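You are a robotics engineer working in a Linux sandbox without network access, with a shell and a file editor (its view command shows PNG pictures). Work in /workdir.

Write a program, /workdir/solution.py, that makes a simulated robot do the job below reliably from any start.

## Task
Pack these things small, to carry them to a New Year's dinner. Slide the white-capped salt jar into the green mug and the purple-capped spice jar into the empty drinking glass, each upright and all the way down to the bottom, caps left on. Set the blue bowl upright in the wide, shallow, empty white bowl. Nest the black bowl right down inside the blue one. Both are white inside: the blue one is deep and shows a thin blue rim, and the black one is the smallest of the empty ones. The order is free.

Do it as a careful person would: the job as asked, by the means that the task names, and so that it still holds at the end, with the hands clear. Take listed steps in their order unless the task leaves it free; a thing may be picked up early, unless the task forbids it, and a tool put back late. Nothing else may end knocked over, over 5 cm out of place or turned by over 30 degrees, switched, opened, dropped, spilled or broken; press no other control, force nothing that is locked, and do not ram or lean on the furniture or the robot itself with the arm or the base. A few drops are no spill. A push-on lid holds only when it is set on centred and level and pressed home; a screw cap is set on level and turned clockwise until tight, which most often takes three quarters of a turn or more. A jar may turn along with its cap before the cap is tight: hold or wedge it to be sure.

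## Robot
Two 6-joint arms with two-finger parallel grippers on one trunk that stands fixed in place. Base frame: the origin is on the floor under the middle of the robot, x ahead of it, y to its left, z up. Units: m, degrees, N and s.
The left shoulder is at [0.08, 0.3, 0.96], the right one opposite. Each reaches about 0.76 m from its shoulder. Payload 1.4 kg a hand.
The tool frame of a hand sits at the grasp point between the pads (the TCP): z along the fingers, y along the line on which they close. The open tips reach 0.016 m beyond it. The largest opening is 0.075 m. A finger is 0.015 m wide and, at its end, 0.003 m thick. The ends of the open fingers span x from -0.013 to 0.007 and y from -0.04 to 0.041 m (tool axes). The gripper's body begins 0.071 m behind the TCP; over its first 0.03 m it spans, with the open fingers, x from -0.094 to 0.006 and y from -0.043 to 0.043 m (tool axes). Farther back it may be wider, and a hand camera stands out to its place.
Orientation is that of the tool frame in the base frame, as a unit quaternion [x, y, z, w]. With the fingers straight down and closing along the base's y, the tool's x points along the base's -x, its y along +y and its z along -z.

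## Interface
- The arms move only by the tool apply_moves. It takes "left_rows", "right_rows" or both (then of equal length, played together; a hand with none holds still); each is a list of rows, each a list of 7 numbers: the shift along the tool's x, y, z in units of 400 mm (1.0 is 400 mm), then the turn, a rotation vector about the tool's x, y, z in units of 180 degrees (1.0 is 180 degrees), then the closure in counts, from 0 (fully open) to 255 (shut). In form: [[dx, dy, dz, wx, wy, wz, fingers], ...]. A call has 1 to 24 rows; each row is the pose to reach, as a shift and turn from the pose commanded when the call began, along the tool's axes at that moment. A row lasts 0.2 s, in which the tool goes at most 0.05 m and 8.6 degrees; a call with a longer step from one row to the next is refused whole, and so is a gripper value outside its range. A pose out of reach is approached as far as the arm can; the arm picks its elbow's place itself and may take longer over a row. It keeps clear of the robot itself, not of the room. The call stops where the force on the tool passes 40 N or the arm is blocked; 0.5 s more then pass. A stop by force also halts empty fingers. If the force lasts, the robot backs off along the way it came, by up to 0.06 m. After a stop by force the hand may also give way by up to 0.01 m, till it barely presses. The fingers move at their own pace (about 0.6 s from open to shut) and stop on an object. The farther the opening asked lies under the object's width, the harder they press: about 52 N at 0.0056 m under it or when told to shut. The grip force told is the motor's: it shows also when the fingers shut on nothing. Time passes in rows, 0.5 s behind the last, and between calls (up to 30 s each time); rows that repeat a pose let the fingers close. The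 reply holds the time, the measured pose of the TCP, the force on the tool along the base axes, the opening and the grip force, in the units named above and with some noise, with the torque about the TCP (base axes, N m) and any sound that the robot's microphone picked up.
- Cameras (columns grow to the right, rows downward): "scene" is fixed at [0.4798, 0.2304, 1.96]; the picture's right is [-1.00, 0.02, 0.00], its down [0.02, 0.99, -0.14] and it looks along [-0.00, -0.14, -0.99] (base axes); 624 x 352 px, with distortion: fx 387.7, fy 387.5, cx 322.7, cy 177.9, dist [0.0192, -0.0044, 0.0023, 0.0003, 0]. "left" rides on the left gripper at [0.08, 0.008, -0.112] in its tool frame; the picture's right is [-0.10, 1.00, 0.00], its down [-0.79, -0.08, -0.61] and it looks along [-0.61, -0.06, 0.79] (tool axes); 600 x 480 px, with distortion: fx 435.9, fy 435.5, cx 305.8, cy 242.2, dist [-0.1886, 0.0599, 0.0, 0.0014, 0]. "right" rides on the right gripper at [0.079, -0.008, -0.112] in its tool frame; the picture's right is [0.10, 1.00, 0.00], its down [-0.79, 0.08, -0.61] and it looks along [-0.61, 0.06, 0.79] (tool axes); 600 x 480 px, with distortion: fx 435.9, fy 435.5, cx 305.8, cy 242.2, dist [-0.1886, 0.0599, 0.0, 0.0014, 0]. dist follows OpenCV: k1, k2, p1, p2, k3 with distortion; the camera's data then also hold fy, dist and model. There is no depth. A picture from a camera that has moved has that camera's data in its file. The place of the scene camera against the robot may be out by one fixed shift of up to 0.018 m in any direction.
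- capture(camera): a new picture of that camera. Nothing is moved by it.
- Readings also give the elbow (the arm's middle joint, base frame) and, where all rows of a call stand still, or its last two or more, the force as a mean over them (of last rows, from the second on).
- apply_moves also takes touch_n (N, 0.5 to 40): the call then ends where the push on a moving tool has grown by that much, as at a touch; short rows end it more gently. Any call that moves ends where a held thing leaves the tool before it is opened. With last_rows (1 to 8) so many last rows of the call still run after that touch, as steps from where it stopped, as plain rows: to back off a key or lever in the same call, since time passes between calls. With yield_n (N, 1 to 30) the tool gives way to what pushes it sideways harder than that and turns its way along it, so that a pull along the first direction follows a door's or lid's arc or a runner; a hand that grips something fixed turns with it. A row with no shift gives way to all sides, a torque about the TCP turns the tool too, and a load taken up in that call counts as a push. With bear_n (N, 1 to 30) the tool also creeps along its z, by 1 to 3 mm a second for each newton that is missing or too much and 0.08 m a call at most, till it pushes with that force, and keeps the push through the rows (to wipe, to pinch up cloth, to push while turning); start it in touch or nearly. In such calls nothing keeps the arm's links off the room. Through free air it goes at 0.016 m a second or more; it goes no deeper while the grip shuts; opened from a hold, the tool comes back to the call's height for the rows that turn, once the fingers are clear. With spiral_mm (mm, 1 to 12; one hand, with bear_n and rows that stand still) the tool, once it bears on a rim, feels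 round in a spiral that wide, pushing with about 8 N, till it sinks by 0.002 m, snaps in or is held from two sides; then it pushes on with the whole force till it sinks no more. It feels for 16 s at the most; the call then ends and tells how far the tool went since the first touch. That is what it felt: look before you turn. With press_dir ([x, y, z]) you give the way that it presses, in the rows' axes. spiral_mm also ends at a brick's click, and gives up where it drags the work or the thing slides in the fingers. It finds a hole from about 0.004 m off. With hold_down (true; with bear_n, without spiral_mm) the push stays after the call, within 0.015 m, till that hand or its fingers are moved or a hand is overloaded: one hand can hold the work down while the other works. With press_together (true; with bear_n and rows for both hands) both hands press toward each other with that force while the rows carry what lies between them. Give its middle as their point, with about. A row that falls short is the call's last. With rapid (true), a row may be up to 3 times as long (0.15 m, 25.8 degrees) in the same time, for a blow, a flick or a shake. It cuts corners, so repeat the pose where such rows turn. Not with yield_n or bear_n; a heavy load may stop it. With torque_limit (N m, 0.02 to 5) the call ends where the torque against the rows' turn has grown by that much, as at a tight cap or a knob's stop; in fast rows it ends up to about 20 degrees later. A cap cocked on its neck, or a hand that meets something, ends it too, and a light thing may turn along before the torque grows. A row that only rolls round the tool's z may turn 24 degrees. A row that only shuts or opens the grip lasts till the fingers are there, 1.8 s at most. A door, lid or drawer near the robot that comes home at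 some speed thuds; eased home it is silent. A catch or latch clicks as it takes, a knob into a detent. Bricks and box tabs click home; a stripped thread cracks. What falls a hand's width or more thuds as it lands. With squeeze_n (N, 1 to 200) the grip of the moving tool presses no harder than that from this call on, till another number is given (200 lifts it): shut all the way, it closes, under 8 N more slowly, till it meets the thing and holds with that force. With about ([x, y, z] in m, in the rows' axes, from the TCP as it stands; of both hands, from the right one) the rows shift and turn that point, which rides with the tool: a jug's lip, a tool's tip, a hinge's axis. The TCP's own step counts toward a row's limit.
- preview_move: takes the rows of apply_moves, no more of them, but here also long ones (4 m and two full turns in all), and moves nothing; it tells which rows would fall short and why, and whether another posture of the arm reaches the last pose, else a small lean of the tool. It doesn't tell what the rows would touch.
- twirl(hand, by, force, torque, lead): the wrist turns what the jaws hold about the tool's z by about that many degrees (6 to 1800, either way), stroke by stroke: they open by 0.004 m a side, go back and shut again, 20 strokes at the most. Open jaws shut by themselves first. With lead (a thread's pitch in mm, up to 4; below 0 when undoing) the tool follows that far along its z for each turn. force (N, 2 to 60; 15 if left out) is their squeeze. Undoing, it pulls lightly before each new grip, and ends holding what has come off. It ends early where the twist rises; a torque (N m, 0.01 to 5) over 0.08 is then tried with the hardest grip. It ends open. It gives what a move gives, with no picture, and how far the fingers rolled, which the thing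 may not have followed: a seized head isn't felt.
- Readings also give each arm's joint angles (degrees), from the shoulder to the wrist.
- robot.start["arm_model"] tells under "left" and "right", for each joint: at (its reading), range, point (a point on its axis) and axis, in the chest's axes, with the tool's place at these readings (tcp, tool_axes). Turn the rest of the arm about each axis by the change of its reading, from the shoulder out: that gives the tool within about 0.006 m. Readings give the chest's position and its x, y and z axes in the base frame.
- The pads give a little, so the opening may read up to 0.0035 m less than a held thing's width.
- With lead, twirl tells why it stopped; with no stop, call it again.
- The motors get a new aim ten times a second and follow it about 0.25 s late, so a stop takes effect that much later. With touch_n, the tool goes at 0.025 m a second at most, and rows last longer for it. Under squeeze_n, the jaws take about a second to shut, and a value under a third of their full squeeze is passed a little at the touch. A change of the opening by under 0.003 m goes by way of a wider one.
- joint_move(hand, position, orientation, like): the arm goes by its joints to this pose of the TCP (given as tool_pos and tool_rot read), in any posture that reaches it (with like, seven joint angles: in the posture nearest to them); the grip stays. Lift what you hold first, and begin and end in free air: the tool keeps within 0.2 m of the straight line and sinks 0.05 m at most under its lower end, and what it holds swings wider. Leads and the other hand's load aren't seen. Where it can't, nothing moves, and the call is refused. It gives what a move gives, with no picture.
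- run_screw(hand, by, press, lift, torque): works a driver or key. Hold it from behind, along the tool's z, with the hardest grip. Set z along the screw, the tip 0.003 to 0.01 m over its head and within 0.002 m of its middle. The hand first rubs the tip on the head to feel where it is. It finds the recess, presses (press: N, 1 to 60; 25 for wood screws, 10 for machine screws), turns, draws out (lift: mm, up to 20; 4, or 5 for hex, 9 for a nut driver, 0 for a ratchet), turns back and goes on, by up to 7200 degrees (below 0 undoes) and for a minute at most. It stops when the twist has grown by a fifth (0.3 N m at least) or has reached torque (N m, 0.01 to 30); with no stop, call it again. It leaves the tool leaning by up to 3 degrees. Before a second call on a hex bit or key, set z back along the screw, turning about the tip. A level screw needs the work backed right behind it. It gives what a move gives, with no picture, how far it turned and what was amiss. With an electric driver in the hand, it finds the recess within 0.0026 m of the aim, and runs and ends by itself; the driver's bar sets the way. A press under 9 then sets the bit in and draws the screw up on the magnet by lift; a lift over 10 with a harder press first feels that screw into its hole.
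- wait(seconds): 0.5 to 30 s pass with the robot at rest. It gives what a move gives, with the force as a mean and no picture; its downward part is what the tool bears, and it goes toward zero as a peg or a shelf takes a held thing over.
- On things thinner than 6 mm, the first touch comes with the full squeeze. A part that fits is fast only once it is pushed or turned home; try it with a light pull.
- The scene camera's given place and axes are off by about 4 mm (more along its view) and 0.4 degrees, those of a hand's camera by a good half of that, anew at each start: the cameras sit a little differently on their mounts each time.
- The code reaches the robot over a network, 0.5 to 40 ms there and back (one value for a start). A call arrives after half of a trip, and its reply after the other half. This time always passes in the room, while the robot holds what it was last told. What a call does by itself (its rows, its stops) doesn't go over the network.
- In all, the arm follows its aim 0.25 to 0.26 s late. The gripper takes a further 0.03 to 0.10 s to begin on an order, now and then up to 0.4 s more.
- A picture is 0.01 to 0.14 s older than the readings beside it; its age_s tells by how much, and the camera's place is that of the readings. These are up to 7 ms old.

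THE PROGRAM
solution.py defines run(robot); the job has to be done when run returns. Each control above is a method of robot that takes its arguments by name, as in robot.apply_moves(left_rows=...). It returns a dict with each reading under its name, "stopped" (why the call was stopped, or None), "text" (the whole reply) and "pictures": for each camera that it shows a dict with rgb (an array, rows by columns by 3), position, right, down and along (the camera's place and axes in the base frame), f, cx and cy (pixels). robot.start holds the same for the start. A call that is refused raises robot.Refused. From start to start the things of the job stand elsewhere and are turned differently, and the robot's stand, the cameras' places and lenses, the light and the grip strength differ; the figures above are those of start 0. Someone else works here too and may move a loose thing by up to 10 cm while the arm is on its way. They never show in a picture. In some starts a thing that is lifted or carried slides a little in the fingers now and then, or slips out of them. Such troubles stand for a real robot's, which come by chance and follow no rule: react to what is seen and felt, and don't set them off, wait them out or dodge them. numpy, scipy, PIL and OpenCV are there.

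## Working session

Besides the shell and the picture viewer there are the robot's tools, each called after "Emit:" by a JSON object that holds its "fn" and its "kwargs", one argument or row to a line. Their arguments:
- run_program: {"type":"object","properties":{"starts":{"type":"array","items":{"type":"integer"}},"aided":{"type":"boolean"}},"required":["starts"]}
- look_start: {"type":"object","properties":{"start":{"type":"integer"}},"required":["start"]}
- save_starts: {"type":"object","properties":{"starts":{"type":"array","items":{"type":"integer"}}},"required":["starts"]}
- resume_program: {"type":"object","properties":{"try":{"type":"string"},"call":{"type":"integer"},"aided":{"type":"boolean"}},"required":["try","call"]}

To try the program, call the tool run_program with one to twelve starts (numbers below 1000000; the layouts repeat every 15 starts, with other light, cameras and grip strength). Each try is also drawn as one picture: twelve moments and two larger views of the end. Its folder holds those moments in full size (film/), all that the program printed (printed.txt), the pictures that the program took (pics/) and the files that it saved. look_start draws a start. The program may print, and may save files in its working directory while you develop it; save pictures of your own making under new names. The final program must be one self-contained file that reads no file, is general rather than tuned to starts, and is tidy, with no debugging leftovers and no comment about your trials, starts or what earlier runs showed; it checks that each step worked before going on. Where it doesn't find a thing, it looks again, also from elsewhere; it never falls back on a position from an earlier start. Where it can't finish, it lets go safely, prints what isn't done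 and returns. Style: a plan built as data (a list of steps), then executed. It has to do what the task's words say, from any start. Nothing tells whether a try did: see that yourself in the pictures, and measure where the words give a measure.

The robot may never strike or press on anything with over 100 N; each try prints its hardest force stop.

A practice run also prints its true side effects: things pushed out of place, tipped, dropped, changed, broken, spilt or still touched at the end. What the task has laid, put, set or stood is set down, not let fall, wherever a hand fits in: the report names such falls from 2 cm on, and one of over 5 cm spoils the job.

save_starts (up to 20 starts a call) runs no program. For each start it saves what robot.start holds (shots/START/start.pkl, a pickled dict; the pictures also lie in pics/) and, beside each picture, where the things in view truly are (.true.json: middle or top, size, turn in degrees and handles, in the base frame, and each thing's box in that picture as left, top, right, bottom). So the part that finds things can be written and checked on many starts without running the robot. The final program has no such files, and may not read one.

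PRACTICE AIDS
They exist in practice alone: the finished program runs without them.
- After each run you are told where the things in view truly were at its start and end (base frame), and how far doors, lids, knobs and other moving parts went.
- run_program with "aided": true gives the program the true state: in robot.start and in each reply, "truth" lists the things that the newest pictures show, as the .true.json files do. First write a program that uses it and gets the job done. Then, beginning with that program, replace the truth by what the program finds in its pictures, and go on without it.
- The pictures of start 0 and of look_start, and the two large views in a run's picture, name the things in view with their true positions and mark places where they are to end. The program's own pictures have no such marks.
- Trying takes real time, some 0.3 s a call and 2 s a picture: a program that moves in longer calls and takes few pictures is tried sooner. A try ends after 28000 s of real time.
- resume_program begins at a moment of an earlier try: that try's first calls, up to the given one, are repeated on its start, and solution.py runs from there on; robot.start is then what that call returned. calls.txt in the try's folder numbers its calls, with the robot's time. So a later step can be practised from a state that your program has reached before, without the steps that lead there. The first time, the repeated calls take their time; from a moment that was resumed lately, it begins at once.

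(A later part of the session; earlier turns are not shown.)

```bash
cd /workdir && ls && wc -l src/*.py && cat src/p1_base.py && cat src/p3_hand.py
```

```text
dev
pics
runs
shots
solution.py
src
start0
view
  200 src/p1_base.py
  502 src/p2_vision.py
  194 src/p3_hand.py
  230 src/p4_room.py
  148 src/p5_plan.py
  146 src/p6_job.py
 1420 total
"""Packs two jars into a mug and a glass, and nests three bowls.

Every thing of the job is a solid of revolution. The program finds them by
their rims and outlines, calibrates both arms and the scene camera against
them, and then works through PLAN. Each step is planned against reach and
clearance, steered by fresh pictures, and checked before the next one begins.
Units are metres and radians, unless a name or docstring says degrees.
"""
from collections import namedtuple
from contextlib import contextmanager
from copy import copy

import cv2
import numpy as np
from scipy.linalg import block_diag
from scipy.spatial.transform import Rotation

COUNTER = 0.914
UP = np.array([0.0, 0.0, 1.0])
FULL_OPENING = 0.075


class Trouble(Exception):
    """A step can't go on as it was planned."""


# ---------------------------------------------------------------- geometry

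def unit(v):
    return v / (np.linalg.norm(v, axis=-1, keepdims=True) + 1e-12)


def dot(a, b):
    return (a * b).sum(-1)


def turn(rotvec):
    return Rotation.from_rotvec(rotvec).as_matrix()


def turn_between(r_from, r_to):
    """The rotation vector, in base axes, that takes r_from to r_to."""
    return Rotation.from_matrix(r_to @ np.swapaxes(r_from, -1, -2)).as_rotvec()


def turn_onto(a, b):
    """The shortest rotation that takes the direction a to b."""
    normal = np.cross(a, b)
    return turn(unit(normal) * np.arctan2(np.linalg.norm(normal), a @ b))


def level(heading):
    """The level direction with this heading."""
    heading = np.asarray(heading, float)
    return np.stack([np.cos(heading), np.sin(heading), 0 * heading], -1)


def heading_of(v):
    return np.arctan2(v[..., 1], v[..., 0])


def flat(v):
    return v * [1, 1, 0]


def tool_axes(heading, pitch, roll=0.0):
    """Tool axes with the fingers pitched from straight down toward a heading."""
    angles = np.stack(np.broadcast_arrays(heading, np.pi - pitch, roll), -1)
    return Rotation.from_euler("ZYZ", angles).as_matrix()


def axes_of(*columns):
    u, _, vt = np.linalg.svd(np.array(columns, float).T)
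    return u @ vt


def swing(point, origins, axes):
    """The twists at a point, as columns, of turns about axes (rows) through origins."""
    return np.vstack([np.cross(axes, point - origins).T, np.transpose(axes)])


def slide(axes):
    """The twists, as columns, of shifts along axes (rows)."""
    return np.vstack([np.transpose(axes), np.zeros((3, len(axes)))])


class Pose(namedtuple("Pose", "p R")):
    """A place and its axes (columns of R), or a whole row of them."""

    def to_base(self, points):
        return self.p[..., None, :] + points @ np.swapaxes(self.R, -1, -2)

    def times(self, other):
        return Pose(self.p + (self.R @ other.p[..., None])[..., 0], self.R @ other.R)

    def inverse(self):
        return Pose(-self.p @ self.R, self.R.T)

    def shifted(self, shift):
        return Pose(self.p + shift, self.R)

    def twisted(self, twist):
        """Shifted by twist[:3] and turned on the spot by twist[3:]."""
        return Pose(self.p + twist[..., :3], turn(twist[..., 3:]) @ self.R)

    def turned_about(self, point, rotation):
        return Pose(point + rotation @ (self.p - point), rotation @ self.R)

    def twist_to(self, other):
        return np.concatenate([other.p - self.p, turn_between(self.R, other.R)], -1)

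    def at(self, index):
        return Pose(self.p[index], self.R[index])


def row_of(poses):
    """Joins single poses and rows of poses into one row."""
    return Pose(np.concatenate([np.reshape(pose.p, (-1, 3)) for pose in poses]),
                np.concatenate([np.reshape(pose.R, (-1, 3, 3)) for pose in poses]))


def straight(poses, step=0.012, angle=np.radians(4)):
    """A closely spaced row of poses along straight legs through the given ones."""
    legs = [poses[0]]
    for a, b in zip(poses, poses[1:]):
        twist = a.twist_to(b)
        count = int(max(np.linalg.norm(twist[:3]) / step, np.linalg.norm(twist[3:]) / angle)) + 1
        legs.append(a.twisted(np.linspace(0, 1, count + 1)[1:, None] * twist))
    return row_of(legs)


class Chain:
    """Closed-form kinematics of one arm, with its lengths taken from the arm model.

    The joints are heading, shoulder (from upright), elbow bend, wrist bend,
    side bend and roll.
    """

    def __init__(self, model, chest):
        point = np.array(model["point"]) + chest
        roll_axis = unit(np.array(model["axis"][6]))
        crossing = point[6] + roll_axis * dot(point[5] - point[6], roll_axis)
        tool = Pose(np.array(model["tcp"]) + chest, axes_of(*model["tool_axes"]))
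        self.base = np.r_[point[0, :2], point[1, 2]]
        self.offset = np.linalg.norm(point[1] - self.base)
        self.upper = np.linalg.norm(point[3] - point[1])
        self.fore = np.linalg.norm(point[4] - point[3])
        self.link = np.linalg.norm(crossing - point[4])
        self.crossing = (crossing - tool.p) @ tool.R
        real = [0, 1, 3, 4, 5, 6]
        span = np.radians(np.array(model["range"])[real] - np.array(model["at"])[real, None])
        self.limits = self.joints(tool)[0][:, None] + span
        self.limits[0] = np.radians([-120, 120])

    def joints(self, pose):
        """The joint angles for a pose, and how far the arm could stretch beyond it."""
        crossing = pose.p + pose.R @ self.crossing
        heading = heading_of(crossing - self.base)
        out, left = level(heading), level(heading + np.pi / 2)
        z = pose.R[..., 2]
        side = np.arcsin(np.clip(dot(z, left), -1, 1))
        slope = np.arctan2(dot(z, out), z[..., 2]) % (2 * np.pi)
        link = np.sin(slope)[..., None] * out + np.cos(slope)[..., None] * UP
        wrist = crossing - self.link * link - self.base
        ahead, above = dot(wrist, out) - self.offset, wrist[..., 2]
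        stretch = np.hypot(ahead, above)
        cosine = (stretch**2 - self.upper**2 - self.fore**2) / (2 * self.upper * self.fore)
        elbow = np.arccos(np.clip(cosine, -1, 1))
        shoulder = np.arctan2(ahead, above) - np.arctan2(
            self.fore * np.sin(elbow), self.upper + self.fore * np.cos(elbow))
        x = np.cross(left, link)
        roll = np.arctan2(dot(pose.R[..., 0], np.cross(z, x)), dot(pose.R[..., 0], x))
        angles = np.stack([heading, shoulder, elbow, slope - shoulder - elbow, side, roll], -1)
        return angles, self.upper + self.fore - stretch

    def place(self, angles):
        """The tool's pose, and a point on each joint's axis with that axis."""
        out, left = level(angles[..., 0]), level(angles[..., 0] + np.pi / 2)
        slopes = np.cumsum(angles[..., 1:4], -1)
        points = [self.base + 0 * out, self.base + self.offset * out]
        for index, length in enumerate((self.upper, self.fore, self.link)):
            slope = slopes[..., index, None]
            link = np.sin(slope) * out + np.cos(slope) * UP
            points.append(points[-1] + length * link)
        side, roll = angles[..., 4, None], angles[..., 5, None]
        z = np.cos(side) * link + np.sin(side) * left
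        unrolled = np.cross(left, link)
        x = np.cos(roll) * unrolled + np.sin(roll) * np.cross(z, unrolled)
        R = np.stack([x, np.cross(z, x), z], -1)
        axes = np.stack([UP + 0 * out, left, left, left, -unrolled, z], -2)
        return Pose(points[-1] - R @ self.crossing, R), np.stack(points + points[-1:], -2), axes

    def spare(self, pose, offsets):
        """What is left of the reach and the joints' ranges, in metres; below 0 is out of reach."""
        angles, stretch = self.joints(pose)
        angles = angles - offsets
        room = np.minimum(angles - self.limits[:, 0], self.limits[:, 1] - angles)
        return np.minimum(stretch, 0.15 * room.min(-1))




# ------------------------------------------------------------------- hands

def along_lines(corners, spacing):
    """Evenly spaced rows between one corner and the next; the first three columns are places."""
    corners = np.array(corners, float)
    return np.vstack([np.linspace(a, b, int(np.linalg.norm(b[:3] - a[:3]) / spacing) + 2)
                      for a, b in zip(corners, corners[1:])])


# A finger's edges from tip to root, as (x, distance behind the pad's face, z) in tool axes.
FINGER_FRONT = [(.007, 0, .016), (.007, 0, -.06)]
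FINGER_OUTSIDE = [(.007, .0024, .016), (.007, .007, -.011), (.007, .0237, -.052)]
FINGER_BACK = [(-.005, 0, .016), (-.05, .003, -.029), (-.08, .003, -.06)]

# The rest of a hand, as lines of balls (x, y, z, radius) in tool axes.
HAND_LINES = [
    [(.085, -.006, -.118, .015), (.085, .006, -.118, .015)],
    [(.07, 0, -.115, .008), (.01, 0, -.115, .008)],
    [(.004, -.045, -.073, .002), (.004, .045, -.073, .002), (-.092, .045, -.073, .002),
     (-.092, -.045, -.073, .002), (.004, -.045, -.073, .002), (.004, -.05, -.1, .002),
     (.004, .05, -.1, .002), (-.092, .05, -.1, .002), (-.092, -.05, -.1, .002)],
    [(-.043, 0, -.12, .036), (-.043, 0, -.24, .04)],
]
LINK_RADIUS = 0.042
# How far friction lets each joint trail its command, to either side.
PLAY = np.radians([0.2, 0.5, 0.25, 0.25, 0.3, 0.2])
CUBE = np.array([(x, y, z) for x in (-1, 1) for y in (-1, 1) for z in (-1, 1)])


def finger_edge(corners, opening, side):
    return np.array(corners) * [1, side, 1] + [0, side * opening / 2, 0]


def finger_points(opening, side, spacing):
    return np.vstack([along_lines(finger_edge(corners, opening, side), spacing)
                      for corners in (FINGER_FRONT, FINGER_OUTSIDE, FINGER_BACK)])


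class Fingers:
    """The outline of a hand's own open fingers, in tool axes."""

    pose = Pose(np.zeros(3), np.eye(3))

    def samples(self, view):
        for side in (1, -1):
            for corners, inward in ((FINGER_OUTSIDE, -side), (FINGER_BACK[:2], side)):
                line = finger_edge(corners, FULL_OPENING, side)
                for a, b in zip(line, line[1:]):
                    points = a + np.linspace(0.15, 0.85, 20)[:, None] * (b - a)
                    yield Samples(DARK, points, unit(b - a) + 0 * points, [0, inward, 0] + 0 * points)


def eased(count):
    """Shares of a way, one for each row, that begin and end gently."""
    steps = np.minimum(np.minimum(np.arange(count) + 1, count - np.arange(count)), 3)
    return np.cumsum(steps) / steps.sum()


class Hand:
    """One arm with its gripper and camera.

    Its poses are real ones. They differ from the readings by errors: six joint offsets, a shift
    of the arm's base, and a shift and a turn of the hand.
    """

    def __init__(self, robot, side):
        self.robot, self.side = robot, side
        self.outward = 1 if side == "left" else -1
        self.chain = Chain(robot.start["arm_model"][side], np.array(robot.start["chest position"]))
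        self.errors = np.zeros(15)
        self.note(robot.start)
        self.mount = self.reading.inverse().times(View(robot.start["pictures"][side]).pose)
        self.lead = np.zeros(6)
        self.closure = 0
        self.held = self.grip = None

    def note(self, reply):
        self.reading = Pose(np.array(reply[self.side + "_tool_pos"]),
                            Rotation.from_quat(reply[self.side + "_tool_rot"]).as_matrix())
        self.opening = reply[self.side + "_grip_width"]

    def real(self, reading):
        pose = self.chain.place(self.chain.joints(reading)[0] + self.errors[:6])[0]
        return pose.shifted(self.errors[6:9]).times(Pose(self.errors[9:12], turn(self.errors[12:])))

    def on_chain(self, pose):
        """A real pose without the errors of base and hand."""
        return pose.shifted(-self.errors[6:9]).times(Pose(self.errors[9:12], turn(self.errors[12:])).inverse())

    def reading_at(self, pose):
        return self.chain.place(self.chain.joints(self.on_chain(pose))[0] - self.errors[:6])[0]

    def spare(self, poses):
        """What is left of the arm's reach at these poses."""
        return self.chain.spare(self.on_chain(poses), self.errors[:6])

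    @property
    def pose(self):
        return self.real(self.reading)

    def error_slopes(self, reading):
        """How the camera's pose at this reading changes with each of the errors."""
        pose, points, axes = self.chain.place(self.chain.joints(reading)[0] + self.errors[:6])
        camera = pose.times(self.mount).p
        return np.hstack([swing(camera, points, axes), slide(np.eye(3)),
                          slide(pose.R.T), swing(camera, pose.p, pose.R.T)])

    def bearing(self, point):
        return heading_of(point - self.chain.base)

    def balls(self, poses):
        """Centres and radii of balls that stand for hand and forearm, without the fingers."""
        hand = np.vstack([along_lines(line, 0.03) for line in HAND_LINES])
        joints = self.chain.place(self.chain.joints(poses)[0])[1]
        forearm = [joints[..., 3, :] + share * (joints[..., 2, :] - joints[..., 3, :]) for share in (0, 0.25)]
        return (np.concatenate([poses.to_base(hand[:, :3]), np.stack(forearm, -2)], -2),
                np.r_[hand[:, 3], [LINK_RADIUS] * len(forearm)])

    def cover(self, view, own=False):
        """Leaves out of a view what this arm covers; own tells that it is the hand's own view."""
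        pose = self.pose
        for side in (1, -1):
            view.hide(pose.to_base(finger_points(self.opening, side, 0.01)), 6 if own else 2)
        if own:
            view.free[int(0.76 * len(view.free)):] = 0
            return
        lines = [along_lines(line, 1.0) for line in HAND_LINES]
        parts = [(pose.to_base(line[:, :3]), line[:, 3].max() + 0.004) for line in lines]
        _, joints, axes = self.chain.place(self.chain.joints(pose)[0])
        parts += [(joints[index:index + 2], LINK_RADIUS) for index in range(4)]
        parts.append((joints[4:5] + 0.055 * axes[4], 0.035))
        for centres, radius in parts:
            view.hide((centres[:, None] + radius * CUBE).reshape(-1, 3), 2)

    def play(self, rows, **options):
        """Sends rows of (shift, turn) in the tool's axes."""
        rows = [[*(row[:3] / 0.4), *(row[3:] / np.pi), self.closure] for row in rows]
        reply = self.robot.apply_moves(**{self.side + "_rows": rows}, **options)
        self.note(reply)
        if self.held:
            self.held.pose = self.pose.times(self.grip)
        if reply["stopped"]:
            self.lead = np.zeros(6)
            raise Trouble(f"the {self.side} arm was stopped: {reply['stopped']}")

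    def commands(self, readings):
        """The poses to command, so that joints which trail by their play go through these readings."""
        angles = self.chain.joints(readings)[0]
        leads = [self.lead]
        for step in np.diff(angles, axis=0):
            leads.append(np.clip(leads[-1] + 8 * step, -PLAY, PLAY))
        return self.chain.place(angles + leads)[0]

    def follow(self, path, speed=0.18, **options):
        """Goes along a close row of poses, which begins where the hand is, at about this speed."""
        if self.spare(path)[1:].min() < min(0, self.spare(self.pose)):
            raise Trouble(f"the {self.side} arm doesn't reach")
        aims = self.commands(row_of([self.reading, self.reading_at(path.at(slice(1, None)))]))
        twists = aims.at(slice(-1)).twist_to(aims.at(slice(1, None)))
        rows = np.maximum(np.linalg.norm(twists[:, :3], axis=1) / 0.2 / speed,
                          np.linalg.norm(twists[:, 3:], axis=1) / np.radians(min(7.5, 3 + 25 * speed)))
        marks = np.r_[0, np.cumsum(rows + 1e-6)]
        calls = int(marks[-1] / 21) + 1
        start = aims.at(0)
        for part in range(calls):
            length = marks[-1] / calls
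            places = np.interp(length * (part + eased(int(length) + 3)), marks, np.arange(len(marks)))
            index = np.minimum(places.astype(int), len(twists) - 1)
            poses = aims.at(index).twisted((places - index)[:, None] * twists[index])
            shifts = start.twist_to(poses)
            self.play(np.hstack([shifts[:, :3] @ start.R, shifts[:, 3:] @ start.R]), **options)
            start = poses.at(-1)
        self.lead = np.clip(self.chain.joints(start)[0] - self.chain.joints(self.reading)[0], -PLAY, PLAY)

    def line(self, goal, speed=0.08, **options):
        self.follow(straight([self.pose, goal]), speed, **options)

    def settle(self, goal, within=0.0012):
        """Corrects for the soft joints till the hand is at the goal."""
        for _ in range(4):
            miss = self.pose.twist_to(goal)
            if np.linalg.norm(miss[:3]) < within and np.linalg.norm(miss[3:]) < 10 * within:
                break
            self.line(goal)

    def bear_down(self, force, seconds):
        """Lowers the hand till it presses down with about this force."""
        self.play(np.zeros((int(seconds / 0.2), 6)), bear_n=force, press_dir=list(-UP @ self.pose.R))

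    def set_opening(self, opening, **options):
        self.closure = float(np.clip(255 * (1 - opening / FULL_OPENING), 0, 255))
        self.play(np.zeros((2, 6)), **options)
```

```bash
cd /workdir && cat src/p2_vision.py
```

```text
# ------------------------------------------------------------------ things

# A cue is a colour mix that is higher on one side of an edge, or along a thin line.
Cue = namedtuple("Cue", "mix line strong")
WHITE = Cue((0.15, 0.15, 0.7), False, 0.08)
DARK = Cue((-0.33, -0.33, -0.33), False, 0.12)
GREEN = Cue((-0.5, 1.0, -0.5), False, 0.06)
PURPLE = Cue((0.5, -1.0, 0.5), False, 0.05)
BLUE = Cue((-1.0, 0.0, 1.0), False, 0.08)
BRIGHT_LINE = Cue((0.5, 0.0, 0.5), True, 0.03)
DARK_LINE = Cue((-0.33, -0.33, -0.33), True, 0.03)

# A ring is a circle round a thing's axis. Its part is "rim" (all round, seen from above, with the
# cue inside), "far" (where it is the outline, likewise), "lip" (the near half, with the cue outside)
# or "band" (on the near wall, with the cue above).
Ring = namedtuple("Ring", "cue radius height part")
# Flanks are the two side outlines of a cylinder.
Flanks = namedtuple("Flanks", "cue radius low high")
# The outline is a list of (radius, height). Floor is the height at which a thing rests inside, or
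# None for a closed one. It is searched for by its mark, which has to reach score, and the brightness
# inside the mark, against that around it, has to lie in the range shade. Its edges serve for fits.
Shape = namedtuple("Shape", "label outline floor mark score shade edges")

WHITE_RIM = Ring(WHITE, .115, .044, "rim")
BLUE_RIM = Ring(WHITE, .094, .085, "rim")
BLACK_RIM = Ring(WHITE, .073, .068, "rim")
GLASS_RIM = Ring(DARK_LINE, .0388, .091, "rim")
SALT_CAP = Ring(WHITE, .0264, .083, "far")
SPICE_CAP = Ring(PURPLE, .0188, .0885, "far")
PEPPER_CAP = Ring(DARK, .0188, .0885, "far")

SHAPES = {
    "white": Shape("white bowl", [(.055, 0), (.085, .036), (.115, .041), (.115, .045)], .009,
                   WHITE_RIM, .55, (.9, 2), [WHITE_RIM]),
    "blue": Shape("blue bowl", [(.034, 0), (.043, .01), (.074, .05), (.095, .085)], .011,
                  BLUE_RIM, .5, (.8, 2), [BLUE_RIM, Ring(BLUE, .0925, .0845, "lip")]),
    "black": Shape("black bowl", [(.034, 0), (.043, .01), (.063, .03), (.072, .05), (.075, .068)], .01,
                   BLACK_RIM, .5, (.92, 2), [BLACK_RIM, Ring(DARK, .073, .068, "lip")]),
    "mug": Shape("green mug", [(.0395, 0), (.0395, .095)], .007,
                 Ring(BRIGHT_LINE, .0375, .095, "rim"), .28, (.2, 1.5),
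                 [Ring(WHITE, .0392, .095, "far"), Ring(GREEN, .0375, .0945, "lip"),
                  Flanks(GREEN, .039, .012, .09), Ring(GREEN, .038, .002, "band")]),
    "glass": Shape("drinking glass", [(.036, 0), (.04, .092)], .012, GLASS_RIM, .38, (.5, 1.1), [GLASS_RIM]),
    "salt": Shape("salt jar", [(.027, 0), (.027, .083)], None, SALT_CAP, .65, (1.0, 3),
                  [SALT_CAP, Flanks(BLUE, .027, .024, .028), Ring(BLUE, .027, .0235, "band")]),
    "spice": Shape("spice jar", [(.02, 0), (.02, .089)], None, SPICE_CAP, .55, (.3, 1.0),
                   [SPICE_CAP, Flanks(PURPLE, .0194, .074, .087), Ring(PURPLE, .0195, .073, "band"),
                    Flanks(PURPLE, .02, .026, .052), Ring(PURPLE, .02, .024, "band")]),
    "pepper": Shape("pepper jar", [(.02, 0), (.02, .089)], None, PEPPER_CAP, .6, (0, .45), [PEPPER_CAP]),
    "handle": Shape("mug handle", [(.016, .02), (.016, .086)], None, None, None, None, []),
}

# Points on an edge, the edge's direction there, and the way to the side with the cue.
Samples = namedtuple("Samples", "cue points along inward")


class Thing:
    """A thing whose pose is at the middle of its foot, with z along its axis."""

    def __init__(self, name, pose):
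        self.name, self.shape, self.pose = name, SHAPES[name], pose
        self.radius, self.height = self.shape.outline[-1]
        self.is_jar = self.shape.floor is None

    @classmethod
    def standing(cls, name, foot):
        return cls(name, Pose(np.array(foot, float), np.eye(3)))

    @property
    def foot(self):
        return self.pose.p

    @property
    def axis(self):
        return self.pose.R[:, 2]

    @property
    def top(self):
        return self.foot + self.height * self.axis

    @property
    def tilt(self):
        return np.arccos(np.clip(self.axis[2], -1, 1))

    def section(self, points):
        """The points as (radius, height) about the thing's axis, and the wall's radius at each."""
        local = (points - self.foot) @ self.pose.R
        radii, heights = np.array(self.shape.outline).T
        wall = np.interp(local[..., 2], heights, radii, left=0, right=0)
        return np.stack([np.hypot(local[..., 0], local[..., 1]), local[..., 2]], -1), wall

    def distance(self, points):
        """How far points lie outside the thing, whose hollow counts as solid."""
        spot, wall = self.section(points)
        outline = np.array(self.shape.outline)
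        corners = np.vstack([[-1, outline[0, 1]], outline, [-1, outline[-1, 1]]])
        gap = np.inf
        for a, b in zip(corners, corners[1:]):
            share = np.clip((spot - a) @ (b - a) / dot(b - a, b - a), 0, 1)
            gap = np.minimum(gap, np.linalg.norm(spot - a - share[..., None] * (b - a), axis=-1))
        return np.where(spot[..., 0] < wall, -gap, gap)

    def hides(self, points, eye):
        """Which of the points the thing hides from the eye."""
        steps = np.minimum(np.arange(0.002, 0.2, 0.006), np.linalg.norm(eye - points, axis=-1).min())
        spot, wall = self.section(points[:, None] + steps[:, None] * unit(eye - points)[:, None])
        inside = spot[..., 0] < wall
        return inside.any(1) & (self.is_jar | (~inside & (wall > 0)).any(1))

    def skin(self):
        """Points on the outside, in the thing's own axes."""
        around = level(np.arange(16) * np.pi / 8)
        return np.vstack([radius * around + height * UP for radius, height in self.shape.outline])

    def samples(self, view):
        """The thing's edges as the view would show them."""
        eye = (view.pose.p - self.foot) @ self.pose.R
        per_metre = view.focal[0] / np.linalg.norm(eye - self.height * UP) / 2.5
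        for edge in self.shape.edges:
            make = ring_samples if isinstance(edge, Ring) else flank_samples
            points, along, inward = make(edge, eye, per_metre)
            points = self.pose.to_base(points)
            seen = np.ones(len(points), bool)
            for other in view.solids:
                if other.name != self.name and seen.any():
                    seen &= ~other.hides(points, view.pose.p)
            yield Samples(edge.cue, points[seen], along[seen] @ self.pose.R.T, inward[seen] @ self.pose.R.T)


def ring_samples(ring, eye, per_metre):
    count = int(np.clip(2 * np.pi * ring.radius * per_metre, 48, 150))
    outward = level(np.arange(count) * 2 * np.pi / count)
    points = ring.radius * outward + ring.height * UP
    to_eye = unit(eye - points)
    facing, above = dot(outward, to_eye), to_eye[:, 2]
    seen, inward = {
        "rim": (above > 0.04, -outward),
        "far": ((facing < 0.05) & (above > 0.05), -outward),
        "lip": (facing > 0.1, outward - UP),
        "band": (facing > 0.55, 0 * outward + UP),
    }[ring.part]
    return points[seen], np.cross(UP, outward)[seen], inward[seen]


def flank_samples(flanks, eye, per_metre):
    away = np.hypot(*eye[:2])
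    sideways = away / np.linalg.norm(eye - flanks.high * UP)
    count = min(int((flanks.high - flanks.low) * per_metre * sideways), 40) if sideways > 0.55 else 0
    aside = np.arccos(min(flanks.radius / away, 1.0))
    outward = np.repeat(level(heading_of(eye) + np.array([aside, -aside])), count, 0)
    heights = np.tile(np.linspace(flanks.low, flanks.high, count), 2)
    return flanks.radius * outward + heights[:, None] * UP, UP + 0 * outward, -outward


# ------------------------------------------------------------------ vision

def sample(image, pixels):
    """Interpolates a one-channel image at any array of pixel places."""
    places = pixels.reshape(-1, 2).astype(np.float32)
    padded = np.zeros((len(places) // 1024 + 1, 1024, 2), np.float32)
    padded.reshape(-1, 2)[:len(places)] = places
    values = cv2.remap(image, padded, None, cv2.INTER_LINEAR, borderMode=cv2.BORDER_REPLICATE)
    return values.ravel()[:len(places)].reshape(pixels.shape[:-1])


class View:
    """A picture with its camera's pose, which a fit may move away from guess.

    The picture's free part is what the robot doesn't cover; solids may hide edges in it.
    """

    def __init__(self, picture):
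        self.rgb = np.asarray(picture["rgb"], np.float32)
        self.focal = np.array([picture["f"], picture.get("fy", picture["f"])])
        self.centre = np.array([picture["cx"], picture["cy"]])
        self.dist = np.array(picture.get("dist", np.zeros(5)))
        self.pose = self.guess = Pose(np.array(picture["position"], float),
                                      axes_of(picture["right"], picture["down"], picture["along"]))
        self.free = np.zeros(self.rgb.shape[:2], np.float32)
        self.free[3:-3, 3:-3] = 1
        self.solids = []
        self.cached = {}

    def project(self, points):
        local = (points - self.pose.p) @ self.pose.R
        depth = np.maximum(local[..., 2], 1e-3)
        x, y = local[..., 0] / depth, local[..., 1] / depth
        r2 = np.minimum(x * x + y * y, 1.5)
        k1, k2, p1, p2, k3 = self.dist
        gain = 1 + r2 * (k1 + r2 * (k2 + r2 * k3))
        bent = np.stack([x * gain + 2 * p1 * x * y + p2 * (r2 + 2 * x * x),
                         y * gain + p1 * (r2 + 2 * y * y) + 2 * p2 * x * y], -1)
        return np.clip(bent * self.focal + self.centre, -3000, 3000)

    def hide(self, points, margin):
        """Leaves out the part of the picture that a convex solid covers, and margin pixels more."""
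        if ((points - self.pose.p) @ self.pose.R[:, 2]).min() > 0:
            hull = cv2.convexHull(self.project(points).round().astype(np.int32))
            cv2.fillConvexPoly(self.free, hull, 0)
            cv2.polylines(self.free, [hull], True, 0, 2 * margin)

    def shows(self, pixels):
        return sample(self.free, pixels) > 0.99

    def colours(self, blur):
        """The blurred picture, scaled so that its usual colour is white."""
        if blur not in self.cached:
            usual = np.percentile(self.rgb[self.free > 0][::7], 70, axis=0) + 1
            self.cached[blur] = cv2.GaussianBlur(self.rgb / usual.astype(np.float32), (0, 0), blur)
        return self.cached[blur]

    def channel(self, cue, blur):
        if (cue, blur) not in self.cached:
            self.cached[cue, blur] = self.colours(blur) @ np.float32(cue.mix)
        return self.cached[cue, blur]

    def values(self, cue, points):
        """The cue's channel at these points, and nan where the picture doesn't show them."""
        pixels = self.project(points)
        return np.where(self.shows(pixels), sample(self.channel(cue, 0.8), pixels), np.nan)

    def edge_pixels(self, edge):
        """Where an edge's samples lie in the picture, and its normals toward the cue."""
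        pixels = self.project(edge.points)
        along = unit(self.project(edge.points + 1e-4 * edge.along) - pixels)
        normals = along[:, ::-1] * [1, -1]
        inward = self.project(edge.points + 1e-4 * edge.inward) - pixels
        return pixels, normals * np.sign(dot(normals, inward))[:, None]

    def response(self, cue, pixels, normals, blur):
        """How strongly the cue shows across given normals, and what speaks against it."""
        image = self.channel(cue, blur)
        across = normals * (2.0 if cue.line else 1.3) * blur
        along = across[..., ::-1] * [1, -1]
        inside, outside = sample(image, pixels + across), sample(image, pixels - across)
        against = np.abs(sample(image, pixels + along) - sample(image, pixels - along)) / cue.strong
        if cue.line:
            return (sample(image, pixels) - np.maximum(inside, outside)) / cue.strong, against / 2
        return (inside - outside) / cue.strong, against

    def edge_offsets(self, cue, pixels, normals, reach):
        """For each pixel, how far along its normal the best edge lies, and whether there is one."""
        steps = np.arange(-reach - 0.5, reach + 0.6, 0.5)
        places = pixels[:, None] + steps[:, None] * normals[:, None]
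        strength, against = self.response(cue, places, normals[:, None], 0.9)
        before, middle, after = strength[:, :-2], strength[:, 1:-1], strength[:, 2:]
        peak = (middle >= before) & (middle > after) & (middle > 0.3) & (middle > 1.5 * against[:, 1:-1])
        peak &= self.shows(places[:, 1:-1])
        merit = peak * np.sqrt(np.clip(middle, 0, 4)) * np.exp(-1.2 * (steps[1:-1] / reach)**2)
        best = np.arange(len(pixels)), merit.argmax(1)
        bend = np.minimum(before[best] - 2 * middle[best] + after[best], -1e-6)
        nudge = np.clip(0.25 * (before[best] - after[best]) / bend, -0.5, 0.5)
        return steps[1:-1][best[1]] + nudge, merit[best] > 0

    def match(self, cue, pixels, normals, blur):
        """For each row of edge pixels, how well it matches the blurred picture."""
        strength, against = self.response(cue, pixels, normals, blur)
        strength = np.maximum(strength - against, 0) * self.shows(pixels)
        return (strength / (strength + 1)).sum(-1)

    def blur_for(self, thing, length):
        """A length at the thing, in whole pixels."""
        return max(round(length * self.focal[0] / np.linalg.norm(thing.top - self.pose.p)), 1)

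    def support(self, thing):
        """How many of the thing's edge samples the picture should show, and how many it does."""
        shown = found = 0
        for edge in thing.samples(self):
            pixels, normals = self.edge_pixels(edge)
            offsets, sharp = self.edge_offsets(edge.cue, pixels, normals, 3)
            free = self.shows(pixels)
            shown += free.sum()
            found += (free & sharp & (np.abs(offsets) < 1.3)).sum()
        return Support(shown, found)


class Support(namedtuple("Support", "shown found")):
    @property
    def confirms(self):
        return self.found >= max(12, 0.5 * self.shown)

    @property
    def denies(self):
        return self.shown >= 14 and self.found < 0.35 * self.shown


def spread(*slack):
    """The covariance of parts that are each uncertain by so much."""
    return np.diag(np.square(slack))


STILL = spread(*[1e-5] * 6)


def fit(views, view_spread, things, thing_spreads, reaches):
    """Moves views and things till the things' edges lie on those of the pictures.

    The spreads are the covariances of their twists: one for all views, and one for each thing.
    reaches gives the search width in pixels for each round.
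    """
    starts = [thing.pose for thing in things]
    stiffness = np.linalg.inv(block_diag(view_spread, *thing_spreads))
    state = np.concatenate([view.guess.twist_to(view.pose) for view in views] + [np.zeros(6)] * len(things))
    for reach in reaches:
        slopes, offsets = edge_equations(views, things, reach)
        step = np.zeros(len(state))
        for _ in range(5):
            weights = 1 / (1 + ((offsets - slopes @ step) / (0.3 * reach))**2)**2
            step = np.linalg.solve(slopes.T @ (weights[:, None] * slopes) + stiffness,
                                   slopes.T @ (weights * offsets) - stiffness @ state)
        state += step
        twists = state.reshape(-1, 6)
        for view, twist in zip(views, twists):
            view.pose = view.guess.twisted(twist)
        for thing, start, twist in zip(things, starts, twists[len(views):]):
            thing.pose = start.twisted(twist)


def edge_equations(views, things, reach):
    """One linear equation in the twists of views and things for each edge sample that is found."""
    count = len(views) + len(things)
    all_slopes, all_offsets = [np.zeros((0, 6 * count))], [np.zeros(0)]
    for v, view in enumerate(views):
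        for t, thing in enumerate(things, len(views)):
            for edge in thing.samples(view):
                pixels, normals = view.edge_pixels(edge)
                offsets, found = view.edge_offsets(edge.cue, pixels, normals, reach)
                found &= view.shows(pixels)
                points, pixels, normals = edge.points[found], pixels[found], normals[found]
                nudged = view.project(points[:, None] + 1e-5 * np.eye(3))
                pull = dot(nudged - pixels[:, None], normals[:, None]) / 1e-5
                slopes = np.zeros((len(points), count, 6))
                slopes[:, v] = -np.hstack([pull, np.cross(points - view.pose.p, pull)])
                slopes[:, t] = np.hstack([pull, np.cross(points - thing.pose.p, pull)])
                all_slopes.append(slopes.reshape(len(points), 6 * count))
                all_offsets.append(offsets[found])
    return np.vstack(all_slopes), np.concatenate(all_offsets)


def aim_roughly(view, things):
    """Turns a view whose axes may be several degrees out onto the things that it shows."""
    steps = np.arange(-75, 76, 3)
    shifts = np.stack(np.meshgrid(steps, steps), -1).reshape(-1, 2)
    options = []
    for roll in np.radians(np.arange(-6, 6.1, 2)):
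        view.pose = Pose(view.guess.p, view.guess.R @ turn([0, 0, roll]))
        match = np.zeros(len(shifts))
        for edge in (edge for thing in things for edge in thing.samples(view)):
            pixels, normals = view.edge_pixels(edge)
            match += view.match(edge.cue, pixels[::2] + shifts[:, None], normals[::2], 2.2)
        right, down = shifts[match.argmax()] / view.focal
        options.append((match.max(), view.pose.R @ turn([down, -right, 0])))
    view.pose = Pose(view.guess.p, max(options, key=lambda option: option[0])[1])


def search(score, anchor, pose, slack):
    """The pose with the best score among those that differ from pose by a twist of the anchor.

    The twist is in the anchor's axes and about as large as slack. score takes a row of poses
    and a length by which to blur the pictures, and gives up to 1 for each pose.
    """
    chance = np.random.default_rng(0)
    relative = anchor.inverse().times(pose)
    middle, cloud = np.zeros(6), np.eye(6)
    for blur in (0.003, 0.003, 0.002, 0.0015, 0.001, 0.0007, 0.0005):
        tries = chance.multivariate_normal(middle, cloud, 1500)
        twists = tries * slack
        poses = anchor.times(Pose(twists[:, :3], turn(twists[:, 3:]))).times(relative)
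        order = np.argsort(0.004 * dot(tries, tries) - score(poses, blur))
        middle, cloud = tries[order[:8]].mean(0), 1.5 * np.cov(tries[order[:30]].T)
    return poses.at(order[0])


def edge_score(views, thing):
    """A score for poses of the thing: how well its edges match the views."""
    edges = [(view, edge.cue, (edge.points - thing.foot) @ thing.pose.R, *view.edge_pixels(edge))
             for view in views for edge in thing.samples(view)]

    def score(poses, blur):
        total, count = np.zeros(len(poses.p)), 1
        for view, cue, points, pixels, normals in edges:
            shown = view.shows(pixels)
            count += shown.sum()
            total += view.match(cue, view.project(poses.to_base(points[shown])), normals[shown],
                                view.blur_for(thing, blur))
        return total / count

    return score


class Imprint:
    """The pattern on the near side of a jar, by which it is recognised in later views."""

    def __init__(self, view, jar):
        eye = (view.pose.p - jar.foot) @ jar.pose.R
        around = jar.radius * level(heading_of(eye) + np.arcsin(np.linspace(-0.95, 0.95, 17)))
        points = (around + np.arange(0.018, jar.height + 0.003, 0.0025)[:, None, None] * UP).reshape(-1, 3)
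        self.view, self.jar, self.cue = view, copy(jar), jar.shape.edges[-1].cue
        self.points = points[view.shows(view.project(jar.pose.to_base(points)))]

    def pattern(self, view, poses, blur):
        pixels = view.project(poses.to_base(self.points))
        return sample(view.channel(self.cue, self.view.blur_for(self.jar, blur)), pixels), view.shows(pixels)

    def likeness(self, view, poses, blur):
        """The correlation with the pattern that the view shows, for each pose of the jar."""
        patterns, shown = self.pattern(view, poses, blur)
        pair = [patterns, self.pattern(self.view, self.jar.pose, blur)[0]]
        count = shown.sum(-1, keepdims=True) + 1
        pair = [unit((one - dot(one, shown)[..., None] / count) * shown) for one in pair]
        return dot(*pair)


# The part of the counter that is searched, as a grid.
CELL = 0.002
AREA = np.stack(np.meshgrid(np.arange(0.3, 0.92, CELL), np.arange(-0.7, 0.7, CELL), [0.0],
                            indexing="ij"), -1)[:, :, 0]


def ring_places(view, name, base):
    """The feet, on the height base, at which a thing's top ring is seen, best first."""
    shape = SHAPES[name]
    ring = shape.mark
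    pixels = view.project(AREA + (base + ring.height) * UP)
    image, shown = sample(view.channel(ring.cue, 0.8), pixels), view.shows(pixels)
    width = max(1.5 * (view.pose.p[2] - base) / view.focal[0] / CELL, 1.5)

    def moved(layer, shift):
        matrix = np.float32([[1, 0, -shift[1]], [0, 1, -shift[0]]])
        return cv2.warpAffine(layer, matrix, layer.shape[::-1], borderMode=cv2.BORDER_REPLICATE)

    score = np.zeros(image.shape, np.float32)
    directions = level(np.arange(32) * np.pi / 16)
    for outward in directions:
        inside, outside = moved(image, -width * outward), moved(image, width * outward)
        along = width * np.cross(UP, outward)
        against = np.abs(moved(image, along) - moved(image, -along))
        if ring.cue.line:
            strength = np.maximum(image - np.maximum(inside, outside) - against / 4, 0) * shown
        else:
            strength = np.maximum(inside - outside - against, 0) * shown
        vote = strength / (strength + ring.cue.strong / 2) / len(directions)
        score += moved(vote, ring.radius / CELL * outward)
    peaks = (score == cv2.dilate(score, np.ones((11, 11)))) & (score > shape.score)
    return AREA[peaks][np.argsort(-score[peaks])] + base * UP


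def disc(thing, inner, outer, height):
    """Points between two radii about the thing's axis."""
    radii = np.linspace(inner, outer, 7)[:, None, None]
    return thing.pose.to_base((radii * level(np.arange(24) * np.pi / 12)).reshape(-1, 3) + height * UP)


def shade_fits(view, thing):
    """Whether the thing's inside is as bright as it should be; a filled one's isn't."""
    inside = -view.values(DARK, disc(thing, 0, 0.7 * thing.radius, 0.85 * thing.height))
    around = -view.values(DARK, disc(thing, 1.3 * thing.radius, 1.3 * thing.radius + 0.03, thing.height / 2))
    if np.isnan(inside).all() or np.isnan(around).all():
        return False
    low, high = thing.shape.shade
    return low < np.nanmedian(inside) / np.nanpercentile(around, 60) < high


def find(view, name, others, near=None):
    """The thing where it stands free on the counter, or None; places near a point come first."""
    feet = list(ring_places(view, name, COUNTER))
    if near is not None:
        feet.sort(key=lambda foot: np.linalg.norm(foot - near) > 0.15)
    for foot in feet:
        thing = Thing.standing(name, foot)
        outline = thing.pose.to_base(thing.skin())
        if all(other.distance(outline).min() > -0.012 for other in others) and shade_fits(view, thing):
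            return thing
    return None


def handle_of(view, mug):
    """The mug's handle, as an upright cylinder where most green stands out from the mug."""
    headings = np.radians(np.arange(0, 360, 6))
    spots = [Thing.standing("handle", mug.foot + 0.06 * level(heading)) for heading in headings]
    arch = [(0.05, 0.082), (0.06, 0.08), (0.068, 0.072), (0.073, 0.055), (0.066, 0.035)]
    points = np.array([mug.foot + out * level(headings) + up * UP for out, up in arch])
    beside = ~mug.hides(points.reshape(-1, 3), view.pose.p).reshape(points.shape[:2])
    behind = points + 0.02 * unit(points - view.pose.p)
    beside &= ~mug.hides(behind.reshape(-1, 3), 2 * mug.top - view.pose.p).reshape(points.shape[:2])
    green = np.nan_to_num(view.values(GREEN, points))
    return spots[np.argmax(np.where(beside, green, 0.3 * green).sum(0))]


def counter_edge(view, things):
    """How far ahead the counter begins: the nearest line across before which the colour changes."""
    feet = np.array([thing.foot for thing in things])
    ahead = np.arange(feet[:, 0].min() - 0.03, 0.2, -CELL)
    across = np.arange(feet[:, 1].min() - 0.1, feet[:, 1].max() + 0.05, 0.004)
    points = np.stack(np.meshgrid(ahead, across, [COUNTER], indexing="ij"), -1)[:, :, 0]
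    colours = np.stack([view.values(cue, points) / cue.strong for cue in (DARK, BLUE)], -1)
    for thing in things:
        colours[thing.hides(points.reshape(-1, 3), view.pose.p).reshape(points.shape[:2])] = np.nan
    change = np.nan_to_num(np.linalg.norm(colours[4:] - colours[:-4], axis=-1))
    strength = np.percentile(change, 60, axis=1)
    first = np.argmax(strength > min(0.5 * strength.max(), 0.6))
    return ahead[2 + first + np.argmax(strength[first:first + 4])]
```

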